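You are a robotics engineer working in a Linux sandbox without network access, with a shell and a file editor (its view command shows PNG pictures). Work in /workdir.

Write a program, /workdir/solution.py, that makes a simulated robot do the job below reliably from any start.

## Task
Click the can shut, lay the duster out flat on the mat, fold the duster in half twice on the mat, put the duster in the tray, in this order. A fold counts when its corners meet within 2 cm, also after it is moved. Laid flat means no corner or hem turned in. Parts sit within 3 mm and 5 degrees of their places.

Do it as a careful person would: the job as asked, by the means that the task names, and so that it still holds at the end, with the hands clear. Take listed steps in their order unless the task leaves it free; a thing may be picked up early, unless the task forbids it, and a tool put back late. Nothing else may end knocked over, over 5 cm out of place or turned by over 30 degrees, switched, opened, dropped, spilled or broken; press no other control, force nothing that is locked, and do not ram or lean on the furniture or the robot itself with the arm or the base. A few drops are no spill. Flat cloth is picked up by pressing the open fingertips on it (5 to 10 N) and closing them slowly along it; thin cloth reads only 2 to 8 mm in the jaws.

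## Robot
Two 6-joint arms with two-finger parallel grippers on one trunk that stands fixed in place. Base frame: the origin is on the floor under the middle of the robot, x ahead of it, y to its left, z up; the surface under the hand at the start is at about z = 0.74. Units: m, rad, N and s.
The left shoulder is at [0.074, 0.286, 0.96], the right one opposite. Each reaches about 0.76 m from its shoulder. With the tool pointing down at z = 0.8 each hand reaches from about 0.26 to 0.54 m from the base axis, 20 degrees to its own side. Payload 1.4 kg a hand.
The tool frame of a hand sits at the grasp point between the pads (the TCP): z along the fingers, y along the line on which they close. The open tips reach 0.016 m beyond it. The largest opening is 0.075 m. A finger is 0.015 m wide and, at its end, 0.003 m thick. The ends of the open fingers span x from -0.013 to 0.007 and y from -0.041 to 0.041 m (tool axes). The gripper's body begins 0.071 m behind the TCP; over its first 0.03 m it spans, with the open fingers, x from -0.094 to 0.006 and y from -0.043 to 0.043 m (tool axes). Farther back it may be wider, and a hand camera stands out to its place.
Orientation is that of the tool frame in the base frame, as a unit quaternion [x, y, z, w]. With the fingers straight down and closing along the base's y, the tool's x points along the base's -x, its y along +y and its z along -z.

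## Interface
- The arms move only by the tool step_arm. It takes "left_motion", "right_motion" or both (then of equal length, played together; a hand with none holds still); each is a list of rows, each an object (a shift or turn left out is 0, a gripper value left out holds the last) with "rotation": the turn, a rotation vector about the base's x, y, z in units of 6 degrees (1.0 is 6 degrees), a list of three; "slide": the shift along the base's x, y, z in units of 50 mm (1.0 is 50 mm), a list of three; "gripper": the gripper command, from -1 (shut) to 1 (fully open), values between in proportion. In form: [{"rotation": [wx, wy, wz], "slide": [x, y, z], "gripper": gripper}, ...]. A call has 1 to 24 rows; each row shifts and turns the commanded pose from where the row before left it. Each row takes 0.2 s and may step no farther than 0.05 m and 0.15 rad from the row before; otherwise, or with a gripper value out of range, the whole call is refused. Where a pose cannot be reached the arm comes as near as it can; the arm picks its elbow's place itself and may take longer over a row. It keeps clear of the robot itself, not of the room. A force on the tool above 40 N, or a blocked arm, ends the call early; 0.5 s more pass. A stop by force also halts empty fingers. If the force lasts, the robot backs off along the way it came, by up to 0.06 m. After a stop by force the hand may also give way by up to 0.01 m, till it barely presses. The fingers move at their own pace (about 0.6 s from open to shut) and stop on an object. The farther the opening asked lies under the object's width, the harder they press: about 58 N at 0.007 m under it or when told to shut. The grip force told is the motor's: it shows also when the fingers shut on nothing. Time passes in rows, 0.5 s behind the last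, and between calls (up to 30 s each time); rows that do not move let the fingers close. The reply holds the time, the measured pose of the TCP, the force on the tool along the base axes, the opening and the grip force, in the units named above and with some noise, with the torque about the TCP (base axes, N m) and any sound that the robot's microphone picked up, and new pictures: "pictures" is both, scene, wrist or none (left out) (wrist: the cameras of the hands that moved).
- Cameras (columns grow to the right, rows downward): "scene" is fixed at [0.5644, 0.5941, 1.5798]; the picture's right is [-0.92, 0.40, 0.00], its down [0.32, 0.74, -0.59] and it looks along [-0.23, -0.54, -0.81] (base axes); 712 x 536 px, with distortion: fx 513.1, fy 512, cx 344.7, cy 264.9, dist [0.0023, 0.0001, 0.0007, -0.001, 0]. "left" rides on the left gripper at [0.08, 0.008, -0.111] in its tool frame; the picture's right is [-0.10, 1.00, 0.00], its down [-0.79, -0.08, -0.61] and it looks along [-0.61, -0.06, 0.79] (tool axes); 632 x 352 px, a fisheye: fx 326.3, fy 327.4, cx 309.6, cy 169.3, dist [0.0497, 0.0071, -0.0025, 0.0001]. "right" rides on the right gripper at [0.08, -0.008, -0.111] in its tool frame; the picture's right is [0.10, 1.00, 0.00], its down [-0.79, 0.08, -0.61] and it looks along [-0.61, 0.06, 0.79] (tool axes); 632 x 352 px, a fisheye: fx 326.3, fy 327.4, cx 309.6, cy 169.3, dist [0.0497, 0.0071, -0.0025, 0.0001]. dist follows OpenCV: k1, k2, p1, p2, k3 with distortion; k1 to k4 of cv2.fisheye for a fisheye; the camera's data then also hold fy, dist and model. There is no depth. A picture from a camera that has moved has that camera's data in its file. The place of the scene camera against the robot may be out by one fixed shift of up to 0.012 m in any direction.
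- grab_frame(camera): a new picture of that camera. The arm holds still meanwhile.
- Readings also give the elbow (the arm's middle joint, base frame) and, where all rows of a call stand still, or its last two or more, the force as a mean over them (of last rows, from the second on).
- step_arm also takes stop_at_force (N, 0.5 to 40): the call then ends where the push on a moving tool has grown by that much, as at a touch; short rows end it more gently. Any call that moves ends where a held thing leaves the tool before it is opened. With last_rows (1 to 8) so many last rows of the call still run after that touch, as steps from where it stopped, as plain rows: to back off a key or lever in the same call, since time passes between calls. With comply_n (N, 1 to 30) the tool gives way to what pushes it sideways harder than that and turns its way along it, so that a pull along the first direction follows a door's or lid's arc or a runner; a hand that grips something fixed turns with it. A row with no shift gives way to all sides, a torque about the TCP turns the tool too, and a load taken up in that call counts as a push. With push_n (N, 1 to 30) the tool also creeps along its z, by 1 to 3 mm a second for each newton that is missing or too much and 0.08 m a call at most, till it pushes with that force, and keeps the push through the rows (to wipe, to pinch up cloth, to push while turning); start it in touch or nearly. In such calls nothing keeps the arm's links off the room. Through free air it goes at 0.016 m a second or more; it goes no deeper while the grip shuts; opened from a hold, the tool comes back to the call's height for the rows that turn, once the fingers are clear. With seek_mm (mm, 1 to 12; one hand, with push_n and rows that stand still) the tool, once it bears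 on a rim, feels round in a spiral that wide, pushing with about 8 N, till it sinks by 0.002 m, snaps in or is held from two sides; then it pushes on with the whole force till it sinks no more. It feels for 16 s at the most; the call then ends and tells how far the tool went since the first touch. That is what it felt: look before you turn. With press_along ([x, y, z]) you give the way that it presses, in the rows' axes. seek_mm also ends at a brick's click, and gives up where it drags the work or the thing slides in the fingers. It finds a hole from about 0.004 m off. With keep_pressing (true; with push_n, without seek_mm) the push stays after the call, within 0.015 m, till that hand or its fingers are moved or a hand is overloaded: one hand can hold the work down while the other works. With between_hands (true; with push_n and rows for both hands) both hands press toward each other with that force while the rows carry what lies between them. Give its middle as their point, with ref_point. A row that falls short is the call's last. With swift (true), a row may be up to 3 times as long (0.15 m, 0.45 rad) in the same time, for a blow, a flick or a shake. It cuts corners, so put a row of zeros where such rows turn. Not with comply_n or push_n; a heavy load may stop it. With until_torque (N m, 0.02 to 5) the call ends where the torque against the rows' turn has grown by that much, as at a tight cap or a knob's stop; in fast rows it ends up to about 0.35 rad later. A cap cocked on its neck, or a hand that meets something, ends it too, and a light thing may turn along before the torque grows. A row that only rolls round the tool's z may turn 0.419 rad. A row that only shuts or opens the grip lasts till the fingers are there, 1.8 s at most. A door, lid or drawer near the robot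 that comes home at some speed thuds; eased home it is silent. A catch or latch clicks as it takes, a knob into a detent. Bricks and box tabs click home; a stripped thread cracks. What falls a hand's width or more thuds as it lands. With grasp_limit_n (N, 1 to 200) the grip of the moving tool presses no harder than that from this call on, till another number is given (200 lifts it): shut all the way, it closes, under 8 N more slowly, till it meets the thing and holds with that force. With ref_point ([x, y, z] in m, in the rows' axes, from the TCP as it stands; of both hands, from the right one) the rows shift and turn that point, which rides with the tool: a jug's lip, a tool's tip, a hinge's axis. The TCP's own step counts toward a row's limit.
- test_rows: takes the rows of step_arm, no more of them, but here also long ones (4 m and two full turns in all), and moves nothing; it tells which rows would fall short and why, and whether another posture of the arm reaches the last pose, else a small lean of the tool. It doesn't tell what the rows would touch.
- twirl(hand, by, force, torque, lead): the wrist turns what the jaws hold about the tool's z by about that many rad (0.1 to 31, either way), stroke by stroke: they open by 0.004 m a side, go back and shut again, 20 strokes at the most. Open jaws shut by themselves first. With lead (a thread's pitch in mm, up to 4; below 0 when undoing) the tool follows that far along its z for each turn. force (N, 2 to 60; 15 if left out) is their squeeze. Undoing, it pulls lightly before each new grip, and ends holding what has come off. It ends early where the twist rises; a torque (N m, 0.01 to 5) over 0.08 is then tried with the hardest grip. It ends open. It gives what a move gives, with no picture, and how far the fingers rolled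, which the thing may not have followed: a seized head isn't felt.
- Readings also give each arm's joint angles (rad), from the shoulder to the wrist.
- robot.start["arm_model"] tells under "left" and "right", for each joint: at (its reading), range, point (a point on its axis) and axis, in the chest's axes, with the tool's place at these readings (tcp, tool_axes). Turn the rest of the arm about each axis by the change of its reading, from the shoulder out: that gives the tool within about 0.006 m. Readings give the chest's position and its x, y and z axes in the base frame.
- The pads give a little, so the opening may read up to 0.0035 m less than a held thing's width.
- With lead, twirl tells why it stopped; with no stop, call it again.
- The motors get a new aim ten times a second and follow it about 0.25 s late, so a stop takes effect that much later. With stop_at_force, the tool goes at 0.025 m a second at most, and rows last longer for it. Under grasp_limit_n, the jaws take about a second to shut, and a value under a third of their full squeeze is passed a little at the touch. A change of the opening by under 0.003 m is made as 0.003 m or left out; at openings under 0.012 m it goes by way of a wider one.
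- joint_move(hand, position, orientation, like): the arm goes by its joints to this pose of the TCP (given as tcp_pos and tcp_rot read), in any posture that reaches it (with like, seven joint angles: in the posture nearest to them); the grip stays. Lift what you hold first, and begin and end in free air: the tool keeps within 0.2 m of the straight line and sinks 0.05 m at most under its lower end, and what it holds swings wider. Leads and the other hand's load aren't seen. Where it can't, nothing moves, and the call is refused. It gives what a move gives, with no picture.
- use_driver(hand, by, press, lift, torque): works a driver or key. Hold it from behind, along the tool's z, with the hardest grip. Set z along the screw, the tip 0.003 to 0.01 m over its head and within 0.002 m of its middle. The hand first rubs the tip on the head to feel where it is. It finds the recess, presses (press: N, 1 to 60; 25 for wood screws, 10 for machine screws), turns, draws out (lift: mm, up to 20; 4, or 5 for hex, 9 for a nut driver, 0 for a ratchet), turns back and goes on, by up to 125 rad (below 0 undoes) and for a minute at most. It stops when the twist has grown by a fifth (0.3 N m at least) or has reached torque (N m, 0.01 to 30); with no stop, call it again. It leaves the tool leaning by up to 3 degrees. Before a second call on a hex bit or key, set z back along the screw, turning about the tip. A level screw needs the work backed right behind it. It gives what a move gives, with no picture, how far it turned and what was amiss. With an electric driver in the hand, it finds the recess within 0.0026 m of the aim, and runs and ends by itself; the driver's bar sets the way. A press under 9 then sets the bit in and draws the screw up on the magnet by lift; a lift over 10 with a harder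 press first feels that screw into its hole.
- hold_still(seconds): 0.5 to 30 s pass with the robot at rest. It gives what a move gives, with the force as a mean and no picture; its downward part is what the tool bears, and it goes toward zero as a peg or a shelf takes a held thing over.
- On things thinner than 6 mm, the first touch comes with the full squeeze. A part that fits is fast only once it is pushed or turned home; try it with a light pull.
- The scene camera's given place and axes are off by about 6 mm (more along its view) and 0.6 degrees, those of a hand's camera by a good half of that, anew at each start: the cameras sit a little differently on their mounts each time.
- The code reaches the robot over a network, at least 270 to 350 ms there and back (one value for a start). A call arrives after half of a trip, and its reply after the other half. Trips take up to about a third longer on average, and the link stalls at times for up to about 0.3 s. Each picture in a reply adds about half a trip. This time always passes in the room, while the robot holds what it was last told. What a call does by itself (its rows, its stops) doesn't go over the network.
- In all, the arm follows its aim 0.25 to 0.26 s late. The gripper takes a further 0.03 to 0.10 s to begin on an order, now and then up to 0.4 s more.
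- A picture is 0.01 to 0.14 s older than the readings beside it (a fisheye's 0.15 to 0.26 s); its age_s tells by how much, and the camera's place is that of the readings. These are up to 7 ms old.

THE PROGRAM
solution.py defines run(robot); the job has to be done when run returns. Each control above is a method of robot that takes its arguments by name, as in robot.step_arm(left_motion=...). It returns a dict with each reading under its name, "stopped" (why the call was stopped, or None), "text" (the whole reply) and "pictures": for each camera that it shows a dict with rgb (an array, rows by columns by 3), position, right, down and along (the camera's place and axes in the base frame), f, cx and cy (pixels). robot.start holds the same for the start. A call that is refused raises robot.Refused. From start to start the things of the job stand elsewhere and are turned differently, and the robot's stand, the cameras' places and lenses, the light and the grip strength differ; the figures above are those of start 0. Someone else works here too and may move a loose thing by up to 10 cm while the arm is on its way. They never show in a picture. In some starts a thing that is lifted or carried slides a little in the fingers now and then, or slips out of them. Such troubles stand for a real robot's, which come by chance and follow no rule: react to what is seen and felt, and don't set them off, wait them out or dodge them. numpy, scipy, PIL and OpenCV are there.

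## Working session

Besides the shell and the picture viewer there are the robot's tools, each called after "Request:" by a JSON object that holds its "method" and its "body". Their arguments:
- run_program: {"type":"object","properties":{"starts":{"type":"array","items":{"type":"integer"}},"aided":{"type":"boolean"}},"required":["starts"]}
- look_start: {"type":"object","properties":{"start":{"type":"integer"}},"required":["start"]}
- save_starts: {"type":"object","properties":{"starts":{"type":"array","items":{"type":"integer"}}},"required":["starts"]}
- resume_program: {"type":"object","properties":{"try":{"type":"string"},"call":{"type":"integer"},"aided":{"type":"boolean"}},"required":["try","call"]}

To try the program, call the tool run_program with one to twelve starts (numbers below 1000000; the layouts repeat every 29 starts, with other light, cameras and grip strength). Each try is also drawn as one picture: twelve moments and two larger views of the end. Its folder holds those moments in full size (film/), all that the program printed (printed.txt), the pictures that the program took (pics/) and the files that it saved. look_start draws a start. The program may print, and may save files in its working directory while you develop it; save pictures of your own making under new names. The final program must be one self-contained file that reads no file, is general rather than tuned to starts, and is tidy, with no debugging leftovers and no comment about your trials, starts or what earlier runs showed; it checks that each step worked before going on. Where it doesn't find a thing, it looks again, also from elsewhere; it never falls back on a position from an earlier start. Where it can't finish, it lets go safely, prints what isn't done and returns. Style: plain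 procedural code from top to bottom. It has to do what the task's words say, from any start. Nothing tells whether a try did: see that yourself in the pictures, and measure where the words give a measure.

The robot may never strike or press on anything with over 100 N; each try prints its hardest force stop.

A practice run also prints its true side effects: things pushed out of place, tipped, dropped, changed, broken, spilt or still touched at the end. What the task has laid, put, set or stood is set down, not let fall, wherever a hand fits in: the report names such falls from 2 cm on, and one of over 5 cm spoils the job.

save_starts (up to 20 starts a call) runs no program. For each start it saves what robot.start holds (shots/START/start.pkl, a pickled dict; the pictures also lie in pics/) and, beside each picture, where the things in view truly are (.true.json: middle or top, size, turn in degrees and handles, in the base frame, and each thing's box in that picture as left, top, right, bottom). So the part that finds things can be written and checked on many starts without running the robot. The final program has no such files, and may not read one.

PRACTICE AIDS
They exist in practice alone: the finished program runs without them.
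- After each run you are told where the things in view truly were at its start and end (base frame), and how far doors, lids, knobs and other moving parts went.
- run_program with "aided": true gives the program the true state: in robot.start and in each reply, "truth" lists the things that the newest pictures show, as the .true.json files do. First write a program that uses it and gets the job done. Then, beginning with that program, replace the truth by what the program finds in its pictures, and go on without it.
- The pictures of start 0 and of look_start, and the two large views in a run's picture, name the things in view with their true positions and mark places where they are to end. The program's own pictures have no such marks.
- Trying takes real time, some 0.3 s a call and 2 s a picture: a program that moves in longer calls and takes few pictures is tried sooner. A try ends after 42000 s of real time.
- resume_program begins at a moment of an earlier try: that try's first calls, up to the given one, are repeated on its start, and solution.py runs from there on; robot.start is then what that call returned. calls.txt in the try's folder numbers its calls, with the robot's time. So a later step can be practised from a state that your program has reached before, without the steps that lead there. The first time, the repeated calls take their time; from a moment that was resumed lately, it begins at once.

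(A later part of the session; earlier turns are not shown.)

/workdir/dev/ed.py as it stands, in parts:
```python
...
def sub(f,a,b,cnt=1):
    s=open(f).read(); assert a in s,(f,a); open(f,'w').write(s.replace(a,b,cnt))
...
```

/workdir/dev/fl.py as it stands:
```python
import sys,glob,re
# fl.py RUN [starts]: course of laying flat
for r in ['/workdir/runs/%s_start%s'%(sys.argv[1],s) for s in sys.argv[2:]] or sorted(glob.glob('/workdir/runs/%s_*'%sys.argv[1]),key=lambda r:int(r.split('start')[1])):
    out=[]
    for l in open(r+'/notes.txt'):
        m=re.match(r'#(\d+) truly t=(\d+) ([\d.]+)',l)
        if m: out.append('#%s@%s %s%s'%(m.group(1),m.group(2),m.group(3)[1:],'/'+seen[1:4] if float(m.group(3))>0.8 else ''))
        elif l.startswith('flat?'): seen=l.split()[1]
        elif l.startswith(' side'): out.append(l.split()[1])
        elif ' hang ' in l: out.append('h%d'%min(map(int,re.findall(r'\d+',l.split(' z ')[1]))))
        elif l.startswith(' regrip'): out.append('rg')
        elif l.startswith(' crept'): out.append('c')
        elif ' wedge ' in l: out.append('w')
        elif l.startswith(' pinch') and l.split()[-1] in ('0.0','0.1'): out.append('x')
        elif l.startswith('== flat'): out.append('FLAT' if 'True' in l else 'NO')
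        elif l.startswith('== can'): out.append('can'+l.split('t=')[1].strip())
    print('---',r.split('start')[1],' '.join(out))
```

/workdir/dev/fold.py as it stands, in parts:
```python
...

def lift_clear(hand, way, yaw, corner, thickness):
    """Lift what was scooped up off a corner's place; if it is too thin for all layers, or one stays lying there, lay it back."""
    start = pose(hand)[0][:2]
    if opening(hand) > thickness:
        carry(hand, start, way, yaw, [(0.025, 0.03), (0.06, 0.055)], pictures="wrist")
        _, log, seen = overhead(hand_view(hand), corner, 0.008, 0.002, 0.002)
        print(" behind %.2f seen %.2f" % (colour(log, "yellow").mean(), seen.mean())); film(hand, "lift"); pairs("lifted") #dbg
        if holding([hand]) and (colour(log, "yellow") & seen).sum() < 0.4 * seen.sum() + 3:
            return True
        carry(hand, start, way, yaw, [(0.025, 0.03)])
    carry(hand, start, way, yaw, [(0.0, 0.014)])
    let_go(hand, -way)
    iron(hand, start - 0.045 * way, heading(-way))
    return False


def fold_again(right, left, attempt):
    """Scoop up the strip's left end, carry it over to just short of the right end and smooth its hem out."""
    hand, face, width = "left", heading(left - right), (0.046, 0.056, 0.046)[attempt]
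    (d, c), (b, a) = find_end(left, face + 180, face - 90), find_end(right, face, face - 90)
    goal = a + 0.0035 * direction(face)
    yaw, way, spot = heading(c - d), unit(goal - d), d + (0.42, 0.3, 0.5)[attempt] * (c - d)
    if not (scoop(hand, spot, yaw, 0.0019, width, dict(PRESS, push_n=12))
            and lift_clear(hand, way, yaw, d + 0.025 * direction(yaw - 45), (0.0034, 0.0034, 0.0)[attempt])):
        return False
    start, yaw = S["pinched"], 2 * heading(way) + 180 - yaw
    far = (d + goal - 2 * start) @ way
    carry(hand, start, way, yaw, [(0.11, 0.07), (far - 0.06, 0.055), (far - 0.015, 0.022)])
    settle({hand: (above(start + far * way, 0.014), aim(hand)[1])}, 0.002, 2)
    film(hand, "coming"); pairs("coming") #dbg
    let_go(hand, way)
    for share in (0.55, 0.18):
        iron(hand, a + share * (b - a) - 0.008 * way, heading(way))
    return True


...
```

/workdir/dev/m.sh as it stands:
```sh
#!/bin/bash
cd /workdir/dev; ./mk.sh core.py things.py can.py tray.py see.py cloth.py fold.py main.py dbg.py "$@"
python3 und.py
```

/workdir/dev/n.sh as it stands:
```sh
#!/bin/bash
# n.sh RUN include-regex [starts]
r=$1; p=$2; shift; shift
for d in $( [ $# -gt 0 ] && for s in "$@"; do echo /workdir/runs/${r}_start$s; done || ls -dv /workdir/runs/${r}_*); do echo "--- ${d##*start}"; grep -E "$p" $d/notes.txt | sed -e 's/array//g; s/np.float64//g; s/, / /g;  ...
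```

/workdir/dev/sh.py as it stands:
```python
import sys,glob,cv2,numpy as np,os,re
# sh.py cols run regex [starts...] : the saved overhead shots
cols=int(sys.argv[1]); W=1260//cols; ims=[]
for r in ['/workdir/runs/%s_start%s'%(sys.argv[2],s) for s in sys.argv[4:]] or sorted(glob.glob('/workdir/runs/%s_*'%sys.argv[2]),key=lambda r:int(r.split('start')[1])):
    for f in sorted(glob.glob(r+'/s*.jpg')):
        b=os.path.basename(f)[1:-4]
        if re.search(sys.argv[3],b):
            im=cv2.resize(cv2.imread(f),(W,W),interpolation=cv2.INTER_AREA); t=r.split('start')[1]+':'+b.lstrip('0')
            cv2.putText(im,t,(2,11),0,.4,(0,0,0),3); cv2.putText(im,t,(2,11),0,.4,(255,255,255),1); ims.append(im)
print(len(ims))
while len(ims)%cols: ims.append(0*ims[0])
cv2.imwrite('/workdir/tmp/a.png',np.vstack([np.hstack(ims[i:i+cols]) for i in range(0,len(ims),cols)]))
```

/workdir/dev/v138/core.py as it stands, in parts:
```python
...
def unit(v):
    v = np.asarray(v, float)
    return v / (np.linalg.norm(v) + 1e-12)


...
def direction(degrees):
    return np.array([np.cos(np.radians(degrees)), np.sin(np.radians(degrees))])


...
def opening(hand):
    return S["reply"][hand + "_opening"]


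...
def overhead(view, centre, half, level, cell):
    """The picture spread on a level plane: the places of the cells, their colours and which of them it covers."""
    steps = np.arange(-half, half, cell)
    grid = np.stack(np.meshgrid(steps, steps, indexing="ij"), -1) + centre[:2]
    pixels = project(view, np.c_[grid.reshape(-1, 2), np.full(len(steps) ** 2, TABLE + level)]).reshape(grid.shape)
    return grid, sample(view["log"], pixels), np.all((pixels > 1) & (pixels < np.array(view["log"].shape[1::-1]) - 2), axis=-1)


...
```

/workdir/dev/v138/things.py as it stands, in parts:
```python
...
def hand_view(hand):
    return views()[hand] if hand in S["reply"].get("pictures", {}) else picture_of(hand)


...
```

View /workdir/tmp/a.png

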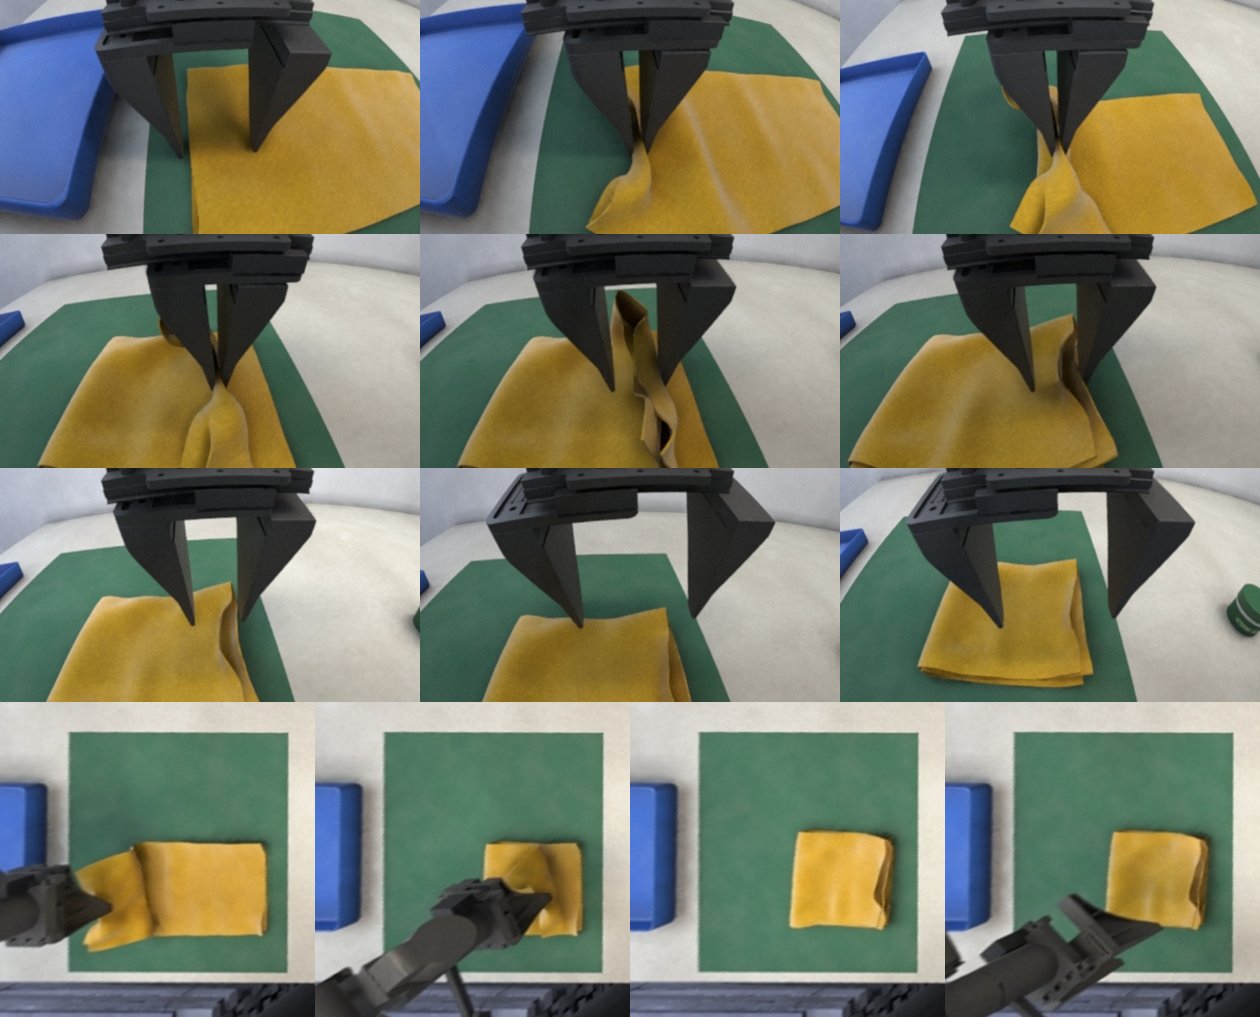

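```bash
cd /workdir/dev; ./n.sh 116 'behind' | cut -c1-200; cat gs.py ed2.py; python3 gs.py 100 | tail -30
```

```text
--- 121
 behind 0.00 seen 0.50| behind 0.00 seen 0.62| behind 0.00 seen 0.06|
--- 122
 behind 0.00 seen 1.00| behind 0.00 seen 0.62|
--- 123
 behind 0.00 seen 0.47| behind 0.00 seen 0.50|
--- 124
 behind 0.00 seen 0.50|
--- 125

--- 126
 behind 0.00 seen 0.25| behind 0.00 seen 0.50|
--- 127

--- 128
 behind 0.00 seen 0.25| behind 0.00 seen 0.06|
--- 129
 behind 0.00 seen 0.25|
--- 130
 behind 0.00 seen 0.38| behind 0.00 seen 0.75|
--- 131
 behind 0.00 seen 0.00|
--- 132
 behind 0.00 seen 0.38| behind 0.00 seen 0.62|
import sys,glob,re,numpy as np
rows=[]
for r in sorted(glob.glob('/workdir/runs/*_start*')):
    n=int(r.split('/')[-1][:3])
    if n<int(sys.argv[1]): continue
    try: L=open(r+'/notes.txt').read().split('\n')
    except: continue
    for l,k in zip(L,L[1:]):
        m=re.match(r'#(\d+) (twicer|trayl) ([\d.]+) (\[\[.*\]\])',l)
        if m and k.startswith(' gap'):
            c=np.array(eval(m.group(4))); d=c[:,None]-c[None]; adj=np.linalg.norm(c-np.roll(c,1,0),axis=1).max()
            rows.append((m.group(2),int(k.split()[1]),np.linalg.norm(d[...,:2],axis=2).max(),np.linalg.norm(d,axis=2).max(),adj,r))
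for t in ('twicer','trayl'):
    print(t)
    for lo,hi in ((0,8),(9,11),(12,13),(14,15),(16,18),(19,22),(23,39),(40,99)):
        print(' g%d-%d:'%(lo,hi),' '.join('%d/%d'%(x[2],x[3]) for x in sorted(rows,key=lambda x:x[3]) if x[0]==t and lo<=x[1]<=hi))
import sys
exec(open('pk.py').read().split("if __name__")[0]); DBG=[]
F=[f for run in sys.argv[1].split(',') for f in files(run,sys.argv[2],sys.argv[4:])]; cols=int(sys.argv[3]); W=1260//cols
ims=[];errs=[]
for f in F:
    v,c,tip,inward=load(f); lev=0.012 if 'tray' in f else 0.007 if 'twice' in f else 0.003
    near=c[np.linalg.norm(c[:,:2]-tip,axis=1)<0.12]; P=on_plane(v,project(v,near),lev)
    t,gap=layer_gap(v,tip,inward,lev)
    true=np.linalg.norm(near[:,None,:2]-near[None,:,:2],axis=2).max()*1000 if len(near) else 99; got=gap*1000; errs.append((round(true),round(np.linalg.norm(near[:,None]-near[None],axis=2).max()*1000) if len(near) else 99,round(got),DBG[4]))
    grid,log,top,lines,_,tips=DBG; im=np.clip(np.exp(log)[...,::-1],0,255).astype(np.uint8); im[lines]=im[lines]*0.75
    if len(top): im[top]=im[top]*0.85+35
    Q=lambda p:tuple(int(x) for x in ((p-grid[0,0])/0.0005)[::-1]); im=im.copy()
    for p in P: cv2.circle(im,Q(p),3,(0,0,255),-1)
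    for p in tips: cv2.circle(im,Q(p),6,(255,0,0),2)
    im=cv2.resize(im[::-1,::-1][20:-20,20:-20],(W,W),interpolation=cv2.INTER_AREA).copy(); cv2.putText(im,'%s:%s %.0f/%.0f'%(f.split('start')[1].split('/')[0],f.split('/p')[-1][1:3],got,true),(2,11),0,.4,(255,255,255),1); ims.append(im)
print(*[('%d/%d:%d e%d'%e).replace(' e0','').replace(' ','') for e in sorted(errs)])
tile(ims,cols)
twicer
 g0-8: 8/9 7/11 12/12 10/12 9/13 13/13 9/13 15/15 15/15 12/15 6/16 8/16 12/18
 g9-11: 7/14 14/15 12/16 17/21 26/26
 g12-13: 11/13 13/14 13/14 10/18 18/18 21/26
 g14-15: 13/17 14/17 16/18 13/19 17/20 16/22 22/22 10/23 16/25 21/27
 g16-18: 12/15 14/17 16/17 17/20 23/24 15/25 23/25 25/27
 g19-22: 11/15 13/15 15/17 19/19 19/20 16/20 22/22 24/25 22/27 30/31 34/34
 g23-39: 15/18 17/22 26/26 26/28 24/28 30/30 29/32 32/32 33/34
 g40-99: 22/23 22/25 26/26 28/28 29/29 31/37 31/37 59/59 85/85 90/90 96/96 97/97
trayl
 g0-8: 7/11 7/12 10/12 6/15 6/17 18/18
 g9-11: 13/13 13/16 11/17 12/17 18/18 8/19 17/19 8/19 14/19 11/23
 g12-13: 11/12 15/16 16/17 19/21 8/24
 g14-15: 11/15 17/17 22/26 25/27 23/30
 g16-18: 14/17 13/17 22/27 29/31
 g19-22: 17/17 20/21 22/24 18/27 29/29
 g23-39: 
 g40-99: 32/33
```

```bash
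cd /workdir/dev; python3 fl.py 116 | cut -c1-900
```

```text
--- 121 can143 #1@176 .22 c h9 w #4@349 .91/.90 s #5@374 .97/.93 s #6@401 .94/.91 s #7@427 .98/.95 #8@427 .98/.95 FLAT #26@655 .26 h7 h7 rg h7 w #31@942 .91/.88 s #32@966 .92/.88 e3 #33@985 .91/.87 s #34@1013 .97/.93 #35@1013 .97/.93 FLAT #55@1259 .27 h18 h18 rg c h5 w #60@1497 .96/.92 s #61@1526 .97/.94 #62@1526 .97/.94 FLAT
--- 122 can81 #1@110 .23 c h6 w #4@280 .98/.95 #5@280 .98/.95 FLAT #26@550 .26 h19 h17 rg c h5 w #31@778 .95/.94 s #32@804 .99/.97 #33@804 .99/.97 FLAT
--- 123 can80 #1@107 .26 c h8 w #4@265 .89/.85 s #5@292 .87/.84 e1 #6@315 .87/.84 N #7@407 .89/.85 s #8@432 .84/.80 L #10@559 .98/.94 #11@559 .98/.94 FLAT #29@767 .27 h10 h8 rg c h5 w #34@996 .72 R #36@1078 .59 h16 h15 rg c h7 h7 rg c h8 w #43@1397 .94/.91 s #44@1421 .98/.94 s #45@1446 .96/.93 s #46@1470 .97/.93 s #47@1495 .97/.93 FLAT
--- 124 can119 #1@150 .24 c h6 w #4@315 .97/.94 #5@315 .97/.94 FLAT x #32@612 .27 x h10 rg c h11 w #36@826 .90/.87 s #37@850 .91/.88 e0 #38@878 .92/.90 s #39@903 .91/.88 N #40@994 .94/.92 s #41@1018 .97/.94 #42@1018 .97/.94 FLAT #50@1114 .52 x h19 h19 rg c h8 w #55@1368 .92/.89 s #56@1394 .97/.92 e2 #57@1418 .95/.91 s #58@1444 .91/.88 N NO
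--- 125 can75 #1@105 .24 c h10 h9 rg c h11 w #6@355 .84/.82 s #7@380 .88/.86 e0e1 #8@427 .88/.85 N #9@530 .87/.86 s #10@556 .89/.86 e1 #11@580 .87/.85 L #13@689 .85/.81 s #14@712 .86/.82 e2 #15@732 .84/.81 R #17@851 .84/.83 s #18@877 .87/.85 e1 #19@898 .85/.84 N #20@983 .85/.83 s #21@1009 .89/.87 e1 #22@1032 .87/.85 L #24@1152 .85/.81 s #25@1177 .87/.85 e2 #26@1197 .86/.83 R #28@1317 .86/.84 s #29@1341 .90/.89 e1 #30@1363 .89/.87 s #31@1386 .88/.86 N #32@1480 .88/.86 s #33@1504 .90/.88 e1 #34@1526 .88/.86 L NO
--- 126 can73 #1@122 .25 c h9 w #4@309 .92/.89 s #5@334 .98/.95 #6@334 .98/.95 FLAT #31@613 .27 h25 rg c h5 w #35@804 .58 N #36@808 .58 h7 rg c h22 h21 rg c h11 h9 rg h13 w #44@1248 .91/.89 s #45@1272 .95/.92 e0 #46@1299 .94/.92 s #47@1324 .95/.92 s #48@1346 .97/.93 FLAT
--- 127 can74 #1@104 .22 h21 h20 rg c h17 h16 rg c h13 h13 rg c h9 w #10@485 .38 c h8 h7 rg h10 w #15@722 .42 c h9 rg c h12 h12 rg c h15 h15 rg c h0 #22@1052 .30 c h6 w #25@1199 .97/.95 s #26@1225 .92/.91 e2 #27@1245 .91/.90 s #28@1270 .95/.93 #29@1270 .95/.93 FLAT #41@1409 .48 h13 h14 rg c h14 h14 rg c h18 h18 rg c h16 w NO
--- 128 can190 #1@218 .25 c h8 w #4@368 .93/.88 s #5@391 .95/.90 e0 #6@410 .94/.89 s #7@432 .96/.92 s #8@456 .96/.93 FLAT x #27@674 .27 h18 h17 rg c h7 w #32@895 .90/.85 s #33@918 .91/.87 e1 #34@938 .89/.85 N #35@1032 .95/.91 s #36@1056 .96/.92 e1 #37@1077 .94/.91 s #38@1100 .95/.92 e1 #39@1121 .94/.91 NO #40@1210 .89/.86 e1 #41@1233 .93/.90 s #42@1259 .00/.96 #43@1259 .00/.96 FLAT x
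--- 129 can159 #1@204 .24 c h7 x w #4@366 .94/.91 s #5@389 .98/.95 #6@389 .98/.95 FLAT
--- 130 can83 #1@109 .22 c h13 h11 rg c h10 w #6@400 .97/.93 s #7@423 .99/.96 #8@423 .99/.96 FLAT #28@664 .27 h10 h9 rg c h11 h9 rg c h16 h14 rg c h21 h16 rg c #37@1035 .21 c h15 w #40@1176 .70 N #41@1247 .70 L #43@1344 .76 L #45@1447 .92/.88 s #46@1473 .96/.93 s #47@1497 .96/.93 s #48@1522 .97/.93 #49@1522 .97/.93 FLAT
--- 131 can77 #1@127 .25 c h7 w #4@284 .83/.80 s #5@306 .90/.87 e2 #6@327 .89/.87 s #7@351 .93/.90 e2 #8@371 .93/.91 NO #9@456 .99/.97 s #10@483 .97/.94 s #11@507 .97/.94 #12@507 .97/.94 FLAT
--- 132 can80 #1@126 .29 c h9 x w #4@297 .95/.91 s #5@320 .96/.92 s #6@342 .99/.95 #7@342 .99/.95 FLAT #23@505 .31 h10 h10 rg h13 h12 rg c h11 w #30@796 .93/.90 s #31@818 .93/.90 e3 #32@836 .92/.89 s #33@862 .97/.93 #34@862 .97/.93 FLAT #58@1084 .26 h24 rg h4 w #62@1323 .91/.89 s #63@1346 .95/.92 s #64@1369 .96/.94 s #65@1394 .97/.94 #66@1394 .97/.94 FLAT
```

```bash
cd /workdir/dev; python3 - <<'E'
exec(open('ed.py').read())
sub('fold.py','goal = a + 0.0035 * direction(face)','goal = a + 0.002 * unit(a - b)')
sub('fold.py','d + 0.025 * direction(yaw - 45), (0.0034','spot + 0.016 * way, (0.0034')
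sub('fold.py','far = (d + goal - 2 * start) @ way','far = (d + goal - 2 * start) @ way - (0.001 if opening(hand) > 0.005 else 0.005)')
sub('fold.py','''def lift_clear(hand, way, yaw, corner, thickness):
    """Lift what was scooped up off a corner's place;''','''def lift_clear(hand, way, yaw, place, thickness):
    """Lift what was scooped up off its place;''')
sub('fold.py','overhead(hand_view(hand), corner, 0.008','overhead(hand_view(hand), place, 0.008')
E
cat > e51.py <<'E'
V={}; LIMIT=620
def setup(): pass
E
./m.sh e51.py
```

```text
dups ['play', 'fold_once', 'report', 'pairs']
shadow cloth in layer_gap
undefined run {'refusal'}
```

Request:
{"method": "run_program", "body": {"starts": [133,134,135,136,137,138,139,140,141,142,143,144], "aided": true}}

```text
start 133: the program ran to its end; ended at 614 s after 293 calls; force stops 0; side effects: none; picture: runs/141_start133/film.png
truly, at the start (base frame, m): wax can middle [0.312, -0.273, 0.759], turned 80.0 degrees; wax can lid middle [0.384, -0.114, 0.746], turned -31.0 degrees; duster middle [0.521, -0.217, 0.758], its own corners [[0.472, -0.187, 0.741], [0.432, -0.268, 0.751], [0.586, -0.185, 0.741], [0.559, -0.109, 0.742]], 24% lying open; mat top [0.46, 0.105, 0.74], turned -90.0 degrees; tray top [0.554, 0.325, 0.744], turned -73.0 degrees; crayon middle [0.371, -0.361, 0.748], turned -20.0 degrees; blue shorts middle [0.475, -0.625, 0.766], its own corners (two of the hem, then the upper outer ends) [[0.503, -0.548, 0.741], [0.511, -0.725, 0.741], [0.47, -0.614, 0.761], [0.5, -0.605, 0.768]], the middle of its top edge [0.515, -0.554, 0.765], 21% lying open; tray middle [0.554, 0.325, 0.755], turned -73.0 degrees
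truly, at the end (base frame, m): wax can middle [0.311, -0.274, 0.759], turned 80.0 degrees; wax can lid middle [0.311, -0.274, 0.777], turned -56.0 degrees; duster middle [0.557, 0.305, 0.749], its own corners [[0.553, 0.207, 0.758], [0.549, 0.208, 0.754], [0.55, 0.208, 0.75], [0.544, 0.213, 0.759]], 26% lying open; mat top [0.46, 0.105, 0.74], turned -90.0 degrees; tray top [0.553, 0.313, 0.744], turned -72.0 degrees; crayon middle [0.371, -0.361, 0.748], turned -20.0 degrees; blue shorts middle [0.475, -0.625, 0.766], its own corners (two of the hem, then the upper outer ends) [[0.503, -0.548, 0.741], [0.511, -0.725, 0.741], [0.47, -0.614, 0.761], [0.5, -0.605, 0.768]], the middle of its top edge [0.515, -0.554, 0.765], 21% lying open; tray middle [0.553, 0.313, 0.755], turned -72.0 degrees

start 134: the program ran to its end; ended at 735 s after 364 calls; force stops 0; side effects: none; picture: runs/141_start134/film.png
truly, at the start (base frame, m): wax can middle [0.321, -0.09, 0.759], turned -125.0 degrees; wax can lid middle [0.351, -0.262, 0.746], turned 149.0 degrees; duster middle [0.534, -0.19, 0.759], its own corners [[0.48, -0.156, 0.741], [0.449, -0.239, 0.766], [0.582, -0.161, 0.752], [0.584, -0.096, 0.757]], 22% lying open; mat top [0.46, 0.105, 0.74], turned -90.0 degrees; tray top [0.508, 0.289, 0.744], turned -100.0 degrees; crayon middle [0.371, -0.361, 0.748], turned -20.0 degrees; tray middle [0.508, 0.289, 0.755], turned -100.0 degrees
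truly, at the end (base frame, m): wax can middle [0.322, -0.119, 0.759], turned -125.0 degrees; wax can lid middle [0.322, -0.119, 0.777], turned -175.0 degrees; duster middle [0.424, 0.098, 0.742], its own corners [[0.553, -0.055, 0.741], [0.276, -0.02, 0.753], [0.29, 0.243, 0.757], [0.577, 0.233, 0.741]], 97% lying open; mat top [0.46, 0.105, 0.74], turned -90.0 degrees; tray top [0.506, 0.422, 0.744], turned -90.0 degrees; crayon middle [0.371, -0.361, 0.748], turned -20.0 degrees; tray middle [0.506, 0.422, 0.755], turned -90.0 degrees; blue shorts middle [0.475, -0.625, 0.766], its own corners (two of the hem, then the upper outer ends) [[0.503, -0.548, 0.741], [0.511, -0.725, 0.741], [0.47, -0.614, 0.761], [0.5, -0.605, 0.768]], the middle of its top edge [0.515, -0.554, 0.765], 21% lying open

start 135: the program ran to its end; ended at 533 s after 259 calls; force stops 0; side effects: none; picture: runs/141_start135/film.png
truly, at the start (base frame, m): wax can middle [0.321, -0.241, 0.759], turned -106.0 degrees; wax can lid middle [0.329, -0.331, 0.746], turned -148.0 degrees; duster middle [0.474, -0.296, 0.761], its own corners [[0.412, -0.23, 0.741], [0.376, -0.315, 0.75], [0.533, -0.272, 0.742], [0.533, -0.213, 0.755]], 24% lying open; mat top [0.41, 0.005, 0.74], turned -90.0 degrees; tray top [0.494, 0.267, 0.744], turned -84.0 degrees; crayon middle [0.321, -0.461, 0.748], turned -20.0 degrees; tray middle [0.494, 0.267, 0.755], turned -84.0 degrees
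truly, at the end (base frame, m): wax can middle [0.322, -0.241, 0.759], turned -106.0 degrees; wax can lid middle [0.322, -0.241, 0.777], turned -145.0 degrees; duster middle [0.493, 0.258, 0.75], its own corners [[0.458, 0.164, 0.746], [0.451, 0.173, 0.747], [0.452, 0.174, 0.745], [0.455, 0.169, 0.757]], 25% lying open; mat top [0.41, 0.005, 0.74], turned -90.0 degrees; tray top [0.495, 0.26, 0.744], turned -84.0 degrees; crayon middle [0.321, -0.461, 0.748], turned -20.0 degrees; tray middle [0.495, 0.26, 0.755], turned -84.0 degrees; blue shorts middle [0.425, -0.725, 0.766], its own corners (two of the hem, then the upper outer ends) [[0.453, -0.648, 0.741], [0.461, -0.825, 0.741], [0.42, -0.714, 0.761], [0.45, -0.705, 0.768]], the middle of its top edge [0.465, -0.654, 0.765], 21% lying open

start 136: the program ran to its end; ended at 655 s after 319 calls; force stops 0; side effects: none; picture: runs/141_start136/film.png
truly, at the start (base frame, m): wax can middle [0.355, -0.06, 0.759], turned 106.0 degrees; wax can lid middle [0.39, -0.178, 0.746], turned -72.0 degrees; duster middle [0.555, -0.017, 0.762], its own corners [[0.512, 0.039, 0.741], [0.462, -0.021, 0.759], [0.62, -0.007, 0.741], [0.636, 0.04, 0.749]], 24% lying open; mat top [0.46, 0.205, 0.74], turned -90.0 degrees; tray top [0.506, 0.413, 0.744], turned -95.0 degrees; blue shorts middle [0.475, -0.525, 0.766], its own corners (two of the hem, then the upper outer ends) [[0.503, -0.448, 0.741], [0.511, -0.625, 0.741], [0.47, -0.514, 0.761], [0.5, -0.505, 0.768]], the middle of its top edge [0.515, -0.454, 0.765], 21% lying open; crayon middle [0.371, -0.261, 0.748], turned -20.0 degrees; tray middle [0.506, 0.413, 0.755], turned -95.0 degrees
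truly, at the end (base frame, m): wax can middle [0.355, -0.06, 0.759], turned 106.0 degrees; wax can lid middle [0.355, -0.06, 0.777], turned -51.0 degrees; duster middle [0.432, 0.225, 0.744], its own corners [[0.296, 0.08, 0.741], [0.279, 0.344, 0.744], [0.561, 0.385, 0.741], [0.542, 0.133, 0.744]], 88% lying open; mat top [0.46, 0.205, 0.74], turned -90.0 degrees; tray top [0.51, 0.519, 0.744], turned -92.0 degrees; crayon middle [0.371, -0.261, 0.748], turned -20.0 degrees; blue shorts middle [0.475, -0.525, 0.766], its own corners (two of the hem, then the upper outer ends) [[0.503, -0.448, 0.741], [0.511, -0.625, 0.741], [0.47, -0.514, 0.761], [0.5, -0.505, 0.768]], the middle of its top edge [0.515, -0.454, 0.765], 21% lying open; tray middle [0.51, 0.519, 0.755], turned -92.0 degrees

start 137: the program ran to its end; ended at 773 s after 373 calls; force stops 0; side effects: none; picture: runs/141_start137/film.png
truly, at the start (base frame, m): wax can middle [0.376, -0.226, 0.759], turned 168.0 degrees; wax can lid middle [0.322, -0.085, 0.746], turned -122.0 degrees; duster middle [0.544, -0.151, 0.762], its own corners [[0.505, -0.119, 0.741], [0.457, -0.181, 0.756], [0.578, -0.111, 0.757], [0.607, -0.052, 0.745]], 21% lying open; mat top [0.41, 0.155, 0.74], turned -90.0 degrees; tray top [0.441, 0.404, 0.744], turned -129.0 degrees; crayon middle [0.322, -0.311, 0.748], turned -20.0 degrees; tray middle [0.441, 0.404, 0.755], turned -129.0 degrees; blue shorts middle [0.425, -0.575, 0.766], its own corners (two of the hem, then the upper outer ends) [[0.453, -0.498, 0.741], [0.461, -0.675, 0.741], [0.421, -0.564, 0.761], [0.45, -0.554, 0.768]], the middle of its top edge [0.466, -0.503, 0.765], 21% lying open
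truly, at the end (base frame, m): wax can middle [0.375, -0.226, 0.759], turned 168.0 degrees; wax can lid middle [0.375, -0.226, 0.777], turned -152.0 degrees; duster middle [0.44, 0.403, 0.748], its own corners [[0.347, 0.364, 0.75], [0.349, 0.366, 0.745], [0.355, 0.367, 0.763], [0.351, 0.36, 0.754]], 27% lying open; mat top [0.41, 0.155, 0.74], turned -90.0 degrees; tray top [0.441, 0.406, 0.744], turned -129.0 degrees; crayon middle [0.322, -0.311, 0.748], turned -20.0 degrees; tray middle [0.441, 0.406, 0.755], turned -129.0 degrees; blue shorts middle [0.425, -0.575, 0.766], its own corners (two of the hem, then the upper outer ends) [[0.453, -0.498, 0.741], [0.461, -0.675, 0.741], [0.421, -0.564, 0.761], [0.45, -0.554, 0.768]], the middle of its top edge [0.466, -0.503, 0.765], 21% lying open

start 138: the program ran to its end; ended at 833 s after 395 calls; force stops 0; side effects: none; picture: runs/141_start138/film.png
truly, at the start (base frame, m): wax can middle [0.406, -0.088, 0.759], turned 66.0 degrees; wax can lid middle [0.335, -0.253, 0.746], turned -135.0 degrees; duster middle [0.525, -0.137, 0.759], its own corners [[0.47, -0.1, 0.741], [0.438, -0.184, 0.763], [0.589, -0.113, 0.741], [0.549, -0.025, 0.743]], 25% lying open; mat top [0.46, 0.105, 0.74], turned -90.0 degrees; tray top [0.492, 0.333, 0.744], turned -110.0 degrees; crayon middle [0.371, -0.361, 0.748], turned -20.0 degrees; tray middle [0.492, 0.333, 0.755], turned -110.0 degrees
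truly, at the end (base frame, m): wax can middle [0.409, -0.114, 0.759], turned 66.0 degrees; wax can lid middle [0.409, -0.114, 0.777], turned -114.0 degrees; duster middle [0.43, 0.149, 0.746], its own corners [[0.567, 0.299, 0.745], [0.427, 0.182, 0.742], [0.305, -0.012, 0.743], [0.329, 0.226, 0.751]], 68% lying open; mat top [0.46, 0.105, 0.74], turned -90.0 degrees; tray top [0.498, 0.422, 0.744], turned -90.0 degrees; crayon middle [0.371, -0.361, 0.748], turned -20.0 degrees; tray middle [0.498, 0.422, 0.755], turned -90.0 degrees; blue shorts middle [0.475, -0.625, 0.766], its own corners (two of the hem, then the upper outer ends) [[0.503, -0.548, 0.741], [0.511, -0.725, 0.741], [0.47, -0.614, 0.761], [0.5, -0.605, 0.768]], the middle of its top edge [0.515, -0.554, 0.765], 21% lying open

start 139: the program ran to its end; ended at 635 s after 296 calls; force stops 0; side effects: none; picture: runs/141_start139/film.png
truly, at the start (base frame, m): wax can middle [0.309, -0.183, 0.759], turned 25.0 degrees; wax can lid middle [0.305, -0.274, 0.746], turned 74.0 degrees; duster middle [0.497, -0.127, 0.759], its own corners [[0.429, -0.117, 0.741], [0.433, -0.198, 0.759], [0.544, -0.089, 0.741], [0.487, -0.021, 0.742]], 24% lying open; mat top [0.46, 0.105, 0.74], turned -90.0 degrees; tray top [0.512, 0.312, 0.744], turned -67.0 degrees; crayon middle [0.371, -0.361, 0.748], turned -20.0 degrees; tray middle [0.512, 0.312, 0.755], turned -67.0 degrees
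truly, at the end (base frame, m): wax can middle [0.308, -0.184, 0.759], turned 25.0 degrees; wax can lid middle [0.308, -0.184, 0.777], turned 154.0 degrees; duster middle [0.407, 0.059, 0.745], its own corners [[0.342, -0.017, 0.741], [0.333, -0.014, 0.741], [0.346, -0.017, 0.748], [0.354, -0.013, 0.753]], 27% lying open; mat top [0.46, 0.105, 0.74], turned -90.0 degrees; tray top [0.494, 0.427, 0.744], turned -90.0 degrees; crayon middle [0.371, -0.361, 0.748], turned -20.0 degrees; tray middle [0.494, 0.427, 0.755], turned -90.0 degrees; blue shorts middle [0.475, -0.625, 0.766], its own corners (two of the hem, then the upper outer ends) [[0.503, -0.548, 0.741], [0.511, -0.725, 0.741], [0.47, -0.614, 0.761], [0.5, -0.605, 0.768]], the middle of its top edge [0.515, -0.554, 0.765], 21% lying open

start 140: the program ran to its end; ended at 787 s after 383 calls; force stops 0; side effects: none; picture: runs/141_start140/film.png
truly, at the start (base frame, m): wax can middle [0.318, -0.02, 0.759], turned -106.0 degrees; wax can lid middle [0.482, -0.193, 0.746], turned -25.0 degrees; duster middle [0.539, -0.009, 0.76], its own corners [[0.496, 0.059, 0.741], [0.443, -0.007, 0.764], [0.589, 0.01, 0.741], [0.602, 0.061, 0.743]], 22% lying open; mat top [0.46, 0.205, 0.74], turned -90.0 degrees; tray top [0.419, 0.401, 0.744], turned -95.0 degrees; blue shorts middle [0.475, -0.525, 0.766], its own corners (two of the hem, then the upper outer ends) [[0.503, -0.448, 0.741], [0.511, -0.625, 0.741], [0.471, -0.514, 0.761], [0.5, -0.504, 0.768]], the middle of its top edge [0.516, -0.453, 0.765], 21% lying open; crayon middle [0.372, -0.261, 0.748], turned -20.0 degrees; tray middle [0.419, 0.401, 0.755], turned -95.0 degrees
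truly, at the end (base frame, m): wax can middle [0.318, -0.02, 0.759], turned -107.0 degrees; wax can lid middle [0.318, -0.02, 0.777], turned 9.0 degrees; duster middle [0.422, 0.407, 0.749], its own corners [[0.372, 0.32, 0.745], [0.372, 0.331, 0.758], [0.375, 0.323, 0.755], [0.37, 0.32, 0.748]], 26% lying open; mat top [0.46, 0.205, 0.74], turned -90.0 degrees; tray top [0.422, 0.413, 0.744], turned -95.0 degrees; tray middle [0.422, 0.413, 0.755], turned -95.0 degrees; crayon middle [0.372, -0.261, 0.748], turned -20.0 degrees; blue shorts middle [0.475, -0.525, 0.766], its own corners (two of the hem, then the upper outer ends) [[0.503, -0.448, 0.741], [0.511, -0.625, 0.741], [0.471, -0.514, 0.761], [0.5, -0.504, 0.768]], the middle of its top edge [0.516, -0.453, 0.765], 21% lying open

start 141: the program ran to its end; ended at 783 s after 337 calls; force stops 0; side effects: none; picture: runs/141_start141/film.png
truly, at the start (base frame, m): wax can middle [0.404, -0.12, 0.759], turned 11.0 degrees; wax can lid middle [0.319, -0.197, 0.746], turned 72.0 degrees; duster middle [0.549, -0.21, 0.759], its own corners [[0.487, -0.192, 0.741], [0.477, -0.282, 0.752], [0.594, -0.165, 0.744], [0.561, -0.095, 0.744]], 25% lying open; mat top [0.46, 0.105, 0.74], turned -90.0 degrees; tray top [0.425, 0.307, 0.744], turned -79.0 degrees; crayon middle [0.371, -0.361, 0.748], turned -20.0 degrees; tray middle [0.425, 0.307, 0.755], turned -79.0 degrees
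truly, at the end (base frame, m): wax can middle [0.404, -0.12, 0.759], turned 11.0 degrees; wax can lid middle [0.404, -0.12, 0.777], turned 76.0 degrees; duster middle [0.406, 0.104, 0.742], its own corners [[0.308, -0.041, 0.754], [0.297, 0.24, 0.743], [0.548, 0.253, 0.744], [0.542, -0.04, 0.749]], 88% lying open; mat top [0.46, 0.105, 0.74], turned -90.0 degrees; tray top [0.423, 0.426, 0.744], turned -90.0 degrees; crayon middle [0.371, -0.361, 0.748], turned -20.0 degrees; tray middle [0.423, 0.426, 0.755], turned -90.0 degrees; blue shorts middle [0.475, -0.625, 0.766], its own corners (two of the hem, then the upper outer ends) [[0.503, -0.548, 0.741], [0.511, -0.725, 0.741], [0.47, -0.614, 0.761], [0.5, -0.605, 0.768]], the middle of its top edge [0.515, -0.554, 0.765], 21% lying open

start 142: the program ran to its end; ended at 632 s after 269 calls; force stops 0; side effects: none; picture: runs/141_start142/film.png
truly, at the start (base frame, m): wax can middle [0.322, -0.033, 0.759], turned 123.0 degrees; wax can lid middle [0.417, -0.166, 0.746], turned 133.0 degrees; duster middle [0.557, -0.016, 0.76], its own corners [[0.5, 0.011, 0.741], [0.481, -0.077, 0.749], [0.591, 0.024, 0.75], [0.57, 0.087, 0.742]], 23% lying open; mat top [0.46, 0.205, 0.74], turned -90.0 degrees; tray top [0.44, 0.409, 0.744], turned -108.0 degrees; crayon middle [0.371, -0.261, 0.748], turned -20.0 degrees; tray middle [0.44, 0.409, 0.755], turned -108.0 degrees
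truly, at the end (base frame, m): wax can middle [0.323, -0.033, 0.759], turned 123.0 degrees; wax can lid middle [0.323, -0.033, 0.777], turned 159.0 degrees; duster middle [0.585, 0.155, 0.759], its own corners [[0.547, 0.095, 0.741], [0.488, 0.164, 0.742], [0.564, 0.185, 0.742], [0.646, 0.097, 0.741]], 24% lying open; mat top [0.46, 0.205, 0.74], turned -90.0 degrees; tray top [0.447, 0.525, 0.744], turned -91.0 degrees; crayon middle [0.371, -0.261, 0.748], turned -20.0 degrees; tray middle [0.447, 0.525, 0.755], turned -91.0 degrees; blue shorts middle [0.475, -0.525, 0.766], its own corners (two of the hem, then the upper outer ends) [[0.503, -0.448, 0.741], [0.511, -0.625, 0.741], [0.47, -0.514, 0.761], [0.5, -0.505, 0.768]], the middle of its top edge [0.515, -0.454, 0.765], 21% lying open

start 143: the program ran to its end; ended at 658 s after 287 calls; force stops 0; side effects: none; picture: runs/141_start143/film.png
truly, at the start (base frame, m): wax can middle [0.293, -0.144, 0.759], turned -44.0 degrees; wax can lid middle [0.296, -0.275, 0.746], turned 81.0 degrees; duster middle [0.507, -0.128, 0.76], its own corners [[0.45, -0.121, 0.741], [0.437, -0.204, 0.765], [0.527, -0.095, 0.755], [0.493, -0.025, 0.751]], 22% lying open; mat top [0.41, 0.055, 0.74], turned -90.0 degrees; tray top [0.403, 0.322, 0.744], turned -104.0 degrees; crayon middle [0.321, -0.411, 0.748], turned -20.0 degrees; tray middle [0.403, 0.322, 0.755], turned -104.0 degrees
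truly, at the end (base frame, m): wax can middle [0.292, -0.166, 0.759], turned -42.0 degrees; wax can lid middle [0.292, -0.166, 0.777], turned 118.0 degrees; duster middle [0.382, 0.048, 0.746], its own corners [[0.549, 0.096, 0.741], [0.274, 0.183, 0.753], [0.214, 0.02, 0.744], [0.474, -0.043, 0.741]], 63% lying open; mat top [0.41, 0.055, 0.74], turned -90.0 degrees; tray top [0.407, 0.374, 0.744], turned -90.0 degrees; crayon middle [0.321, -0.411, 0.748], turned -20.0 degrees; tray middle [0.407, 0.374, 0.755], turned -90.0 degrees; blue shorts middle [0.425, -0.675, 0.766], its own corners (two of the hem, then the upper outer ends) [[0.453, -0.598, 0.741], [0.461, -0.775, 0.741], [0.42, -0.664, 0.761], [0.45, -0.655, 0.768]], the middle of its top edge [0.465, -0.604, 0.765], 21% lying open

start 144: the program ran to its end; ended at 722 s after 340 calls; force stops 0; side effects: none; picture: runs/141_start144/film.png
truly, at the start (base frame, m): wax can middle [0.283, -0.196, 0.759], turned -30.0 degrees; wax can lid middle [0.217, -0.286, 0.746], turned 5.0 degrees; duster middle [0.441, -0.258, 0.759], its own corners [[0.388, -0.242, 0.741], [0.371, -0.327, 0.752], [0.492, -0.225, 0.742], [0.449, -0.146, 0.744]], 24% lying open; mat top [0.36, 0.005, 0.74], turned -90.0 degrees; tray top [0.429, 0.245, 0.744], turned -64.0 degrees; crayon middle [0.271, -0.461, 0.748], turned -20.0 degrees; tray middle [0.429, 0.245, 0.755], turned -64.0 degrees
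truly, at the end (base frame, m): wax can middle [0.285, -0.22, 0.759], turned -30.0 degrees; wax can lid middle [0.285, -0.22, 0.777], turned 60.0 degrees; duster middle [0.423, 0.318, 0.75], its own corners [[0.375, 0.233, 0.759], [0.371, 0.23, 0.75], [0.374, 0.234, 0.747], [0.366, 0.249, 0.759]], 26% lying open; mat top [0.36, 0.005, 0.74], turned -90.0 degrees; tray top [0.424, 0.325, 0.744], turned -90.0 degrees; crayon middle [0.271, -0.461, 0.748], turned -20.0 degrees; tray middle [0.424, 0.325, 0.755], turned -90.0 degrees; blue shorts middle [0.375, -0.725, 0.766], its own corners (two of the hem, then the upper outer ends) [[0.403, -0.648, 0.741], [0.411, -0.825, 0.741], [0.37, -0.714, 0.761], [0.4, -0.705, 0.768]], the middle of its top edge [0.415, -0.654, 0.765], 21% lying open
```

```bash
cd /workdir/dev; python3 rel.py 141 | cut -c1-420; python3 fl.py 141 | cut -c1-400; python3 cm.py 141 | tail -2
```

```text
--- 133 
  flat t=322|mr2/-3:3|ml-1/-0:-4|L -3,1,1 g1|R 0,2,3 g4|st[292,142,300,143]|o4.0|sq[153,150]|twice 8/9 (0,3,3 -1,-5,8 3,3,8) g7|sq[153,150]|o3.7|scoop 8/9|rim 7/11|sq[153,150]|trayl 10/11 (-1,0,3 2,-2,8 -5,6,9) g10|home 10/11|The job is done
--- 134 
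  flat t=267|mr-2/-3:-3|ml-3/-4:-10|L -4,-4,13 g4 e3|R -2,2,1 g2|st[295,144,294,144]|o8.1|sq[155,154]|twice 19/20 (-1,3,1 5,-16,-2 8,-9,10) g15|sq[155,154]|o4.4|scoop 19/20|rim 31/32|sq[162,155]|trayl 30/30 (3,0,1 27,-14,0 27,-9,12) g28 e44|
  flat False t=731|Not done: lay t
--- 135 
  flat t=277|mr-4/1:-7|ml-2/-2:-5|L -3,-5,15 g1|R -3,3,1 g5|st[294,142,289,142]|o7.7|sq[151,151]|twice 9/12 (-2,2,2 -2,-7,0 1,-1,11) g10|sq[151,151]|o4.0|scoop 9/12|rim 12/15|sq[151,152]|trayl 11/13 (0,-1,2 6,-10,0 2,-6,12) g7|home 11/13|The job is done
--- 136 
  flat False t=651|Not done: lay t
--- 137 
  flat t=463|mr1/0:-8|ml-0/-2:2|L -3,-3,0 g3|R -6,1,5 g3|st[291,144,298,143]|o7.6|sq[152,153]|twice 7/17 (-2,0,6 0,-2,10 5,3,16) g10|sq[151,153]|o2.5|scoop 9/16|sq[150,153]|twice 6/16 (-2,-1,5 2,-3,9 4,2,16) g9|sq[150,153]|o5.0|scoop 6/15|rim 7/16|sq[153,149]|trayl 7/18 (0,-2,5 5,-3,9 4,4,18) g9|home 8/19|The job is done
--- 138 
  flat False t=830|Not done: lay t
--- 139 
  flat t=404|mr-1/-7:-7|ml-0/1:2|L -4,3,5 g1|R -26,-25,0 g12|st[303,129,303,142]|o3.8|sq[150,169]|twice 29/30 (-18,-13,10 -8,-13,22 11,-11,20) g28|twice 21/24 (-9,3,0 4,0,7 12,4,12) g22|Not done: fold 
--- 140 
  flat t=514|mr-1/2:0|ml-1/-1:-3|L -5,3,3 g1|R -3,6,1 g5|st[300,135,304,142]|o4.4|sq[157,154]|twice 8/14 (-4,3,3 1,-1,11 4,5,13) g14|sq[157,154]|o4.4|scoop 7/14|rim 6/13|sq[154,147]|trayl 11/17 (-2,0,3 2,3,10 -2,11,13) g14|home 11/17|The job is done
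--- 141 
  flat False t=778|Not done: lay t
--- 142 
  flat False t=627|Not done: lay t
--- 143 
  flat False t=647|Not done: lay t
--- 144 
  flat t=466|mr0/0:5|ml-3/2:-1|L -5,0,2 g3|R -7,-1,2 g0|st[299,148,295,147]|o4.2|sq[152,151]|twice 8/15 (-6,-1,2 -5,0,10 -2,6,14) g10|sq[153,150]|o3.6|scoop 10/16|rim 18/20|sq[151,153]|trayl 19/21 (-3,-4,3 1,-1,12 -8,15,12) g18|Not done: fold 
--- 133 can73 #1@116 .24 c h8 w #4@294 .94/.92 s #5@322 .96/.94 #6@322 .96/.94 FLAT
--- 134 can66 #1@117 .22 c h7 w #4@267 .97/.95 #5@267 .97/.95 FLAT x #30@522 .27 h10 rg c h6 w NO
--- 135 can77 #1@103 .24 c h9 w #4@255 .98/.94 s #5@277 .99/.94 #6@277 .99/.94 FLAT
--- 136 can76 #1@117 .24 c h16 h16 rg h8 w #6@396 .51 c h6 rg h7 w NO
--- 137 can66 #1@95 .21 c h9 w #4@240 .81/.79 N #5@315 .79 L #7@436 .96/.93 s #8@463 .99/.96 #9@463 .99/.96 FLAT
--- 138 can73 #1@120 .25 c h8 h8 rg h9 w #6@351 .46 c h6 w #9@507 .40 c h10 rg c h19 h18 rg c h19 w NO
--- 139 can70 #1@101 .24 c h9 w #4@267 .73 L #6@380 .98/.94 s #7@404 .99/.95 #8@404 .99/.95 FLAT
--- 140 can91 #1@118 .22 c h14 h14 rg x h3 w #6@412 .94/.91 s #7@436 .94/.90 e0 #8@463 .93/.90 s #9@489 .95/.91 s #10@514 .96/.93 FLAT
--- 141 can85 #1@115 .25 c h10 w #4@270 .93/.90 s #5@294 .97/.94 e2 #6@315 .96/.93 s #7@341 .98/.94 e2 #8@361 .97/.93 NO #9@449 .87/.85 e1e3 #10@487 .84/.82 s #11@513 .88/.86 L #13@621 .88/.85 s #14@644 .89/.87 e3 #15@662 .88/.85 L NO
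--- 142 can115 #1@171 .23 c h9 h10 rg c h0 h20 rg #6@390 .24 #7@471 .24 c h0 rg #9@561 .25 NO
--- 143 can166 #1@211 .22 c h14 h12 rg c h10 w #6@455 .85/.82 s #7@477 .84/.82 e0 #8@503 .83/.80 N #9@580 .82/.80 L NO
--- 144 can117 #1@182 .24 c h10 w #4@349 .89/.86 s #5@378 .91/.89 s #6@409 .93/.91 s #7@437 .94/.92 s #8@466 .94/.93 FLAT
thin 4 median [ 3.5  6.   1.   2.8 -1.  10.8 -5.   1.   3. ] mad [0.7 1.5 3.  3.7 4.4 3.3 4.4 3.  0.7]
thick 3 median [ 3.   6.  11.   3.5 -5.   4.5 -2.   2.   2. ] mad [0.  1.5 1.5 4.4 8.1 1.5 0.  1.5 1.5]
```

```bash
cd /workdir/dev; cat ../runs/141_start142/notes.txt | cut -c1-170 | tail -42; python3 sh.py 8 141 . 142 141
```

```text
can [ 0.318 -0.031] 0.7011086344718933 [0.003 0.004]
98 seek r p[ 0.316 -0.035  0.772] aim[ 0.317 -0.036  0.757] f[0.7, 4.0, 11.0] o0.0574 
askew 0.00 [0.002 0.002]
111 press r p[ 0.317 -0.03   0.783] aim[ 0.319 -0.013  0.759] f[-0.5, -0.4, 10.7] o0.0199 
== can t=115
== tray t=159
flat? 0.294 [0.193 0.172 0.157 0.088] [0.193 0.211] [(133, 0), (101, 7), (101, 6), (75, 8)] 0.160
#1 truly t=171 0.23 [9, 15, 7, 10, 9, 19] z [0 1 1 0]
 crept 3 0.0018
#2 hang 0.13 [23, 20, 15, 11, 6, 33] z [20 43 22  9]
 tail (array([0.378, 0.222]), 88, (0.04, 0.06), 0.264)
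#3 hang 0.18 [24, 21, 16, 13, 4, 35] z [19 43 22 10]
 regrip (array([0.318, 0.177]), 90, (0.08, 0.025))
 crept 5 0.0024
#4 hang 0.31 [15, 17, 13, 15, 2, 28] z [ 0  0  0 10]
 tail (array([0.429, 0.189]), 81, (0.08, 0.12), 0.243)
#5 hang 0.13 [9, 12, 14, 16, 6, 24] z [27 20 31 43]
 regrip (array([0.439, 0.208]), 76, (0.06, 0.16))
flat? 0.318 [0.055 0.277 0.176 0.212] [0.194 0.308] [(180, 20), (61, 9), (180, 20), (76, 5)] 0.047
#6 truly t=390 0.24 [11, 9, 11, 7, 9, 17] z [0 0 0 0]
flat? 0.320 [0.067 0.265 0.176 0.212] [0.187 0.307] [(180, 20), (61, 9), (180, 20), (77, 6)] 0.047
#7 truly t=471 0.24 [11, 9, 11, 7, 9, 17] z [0 0 0 0]
 crept 4 0.0018
#8 hang 0.24 [11, 9, 11, 7, 9, 17] z [0 0 0 0]
 regrip (array([0.441, 0.207]), 85, (0.04, 0.12))
flat? 0.322 [0.055 0.28  0.157 0.208] [0.193 0.314] [(180, 20), (53, 0), (180, 20), (85, 5)] 0.075
#9 truly t=561 0.25 [11, 9, 12, 10, 9, 19] z [0 0 0 0]
== flat False t=627
Not done: lay the duster out flat, fold the duster in half twice, put the duster in the tray.
25
```

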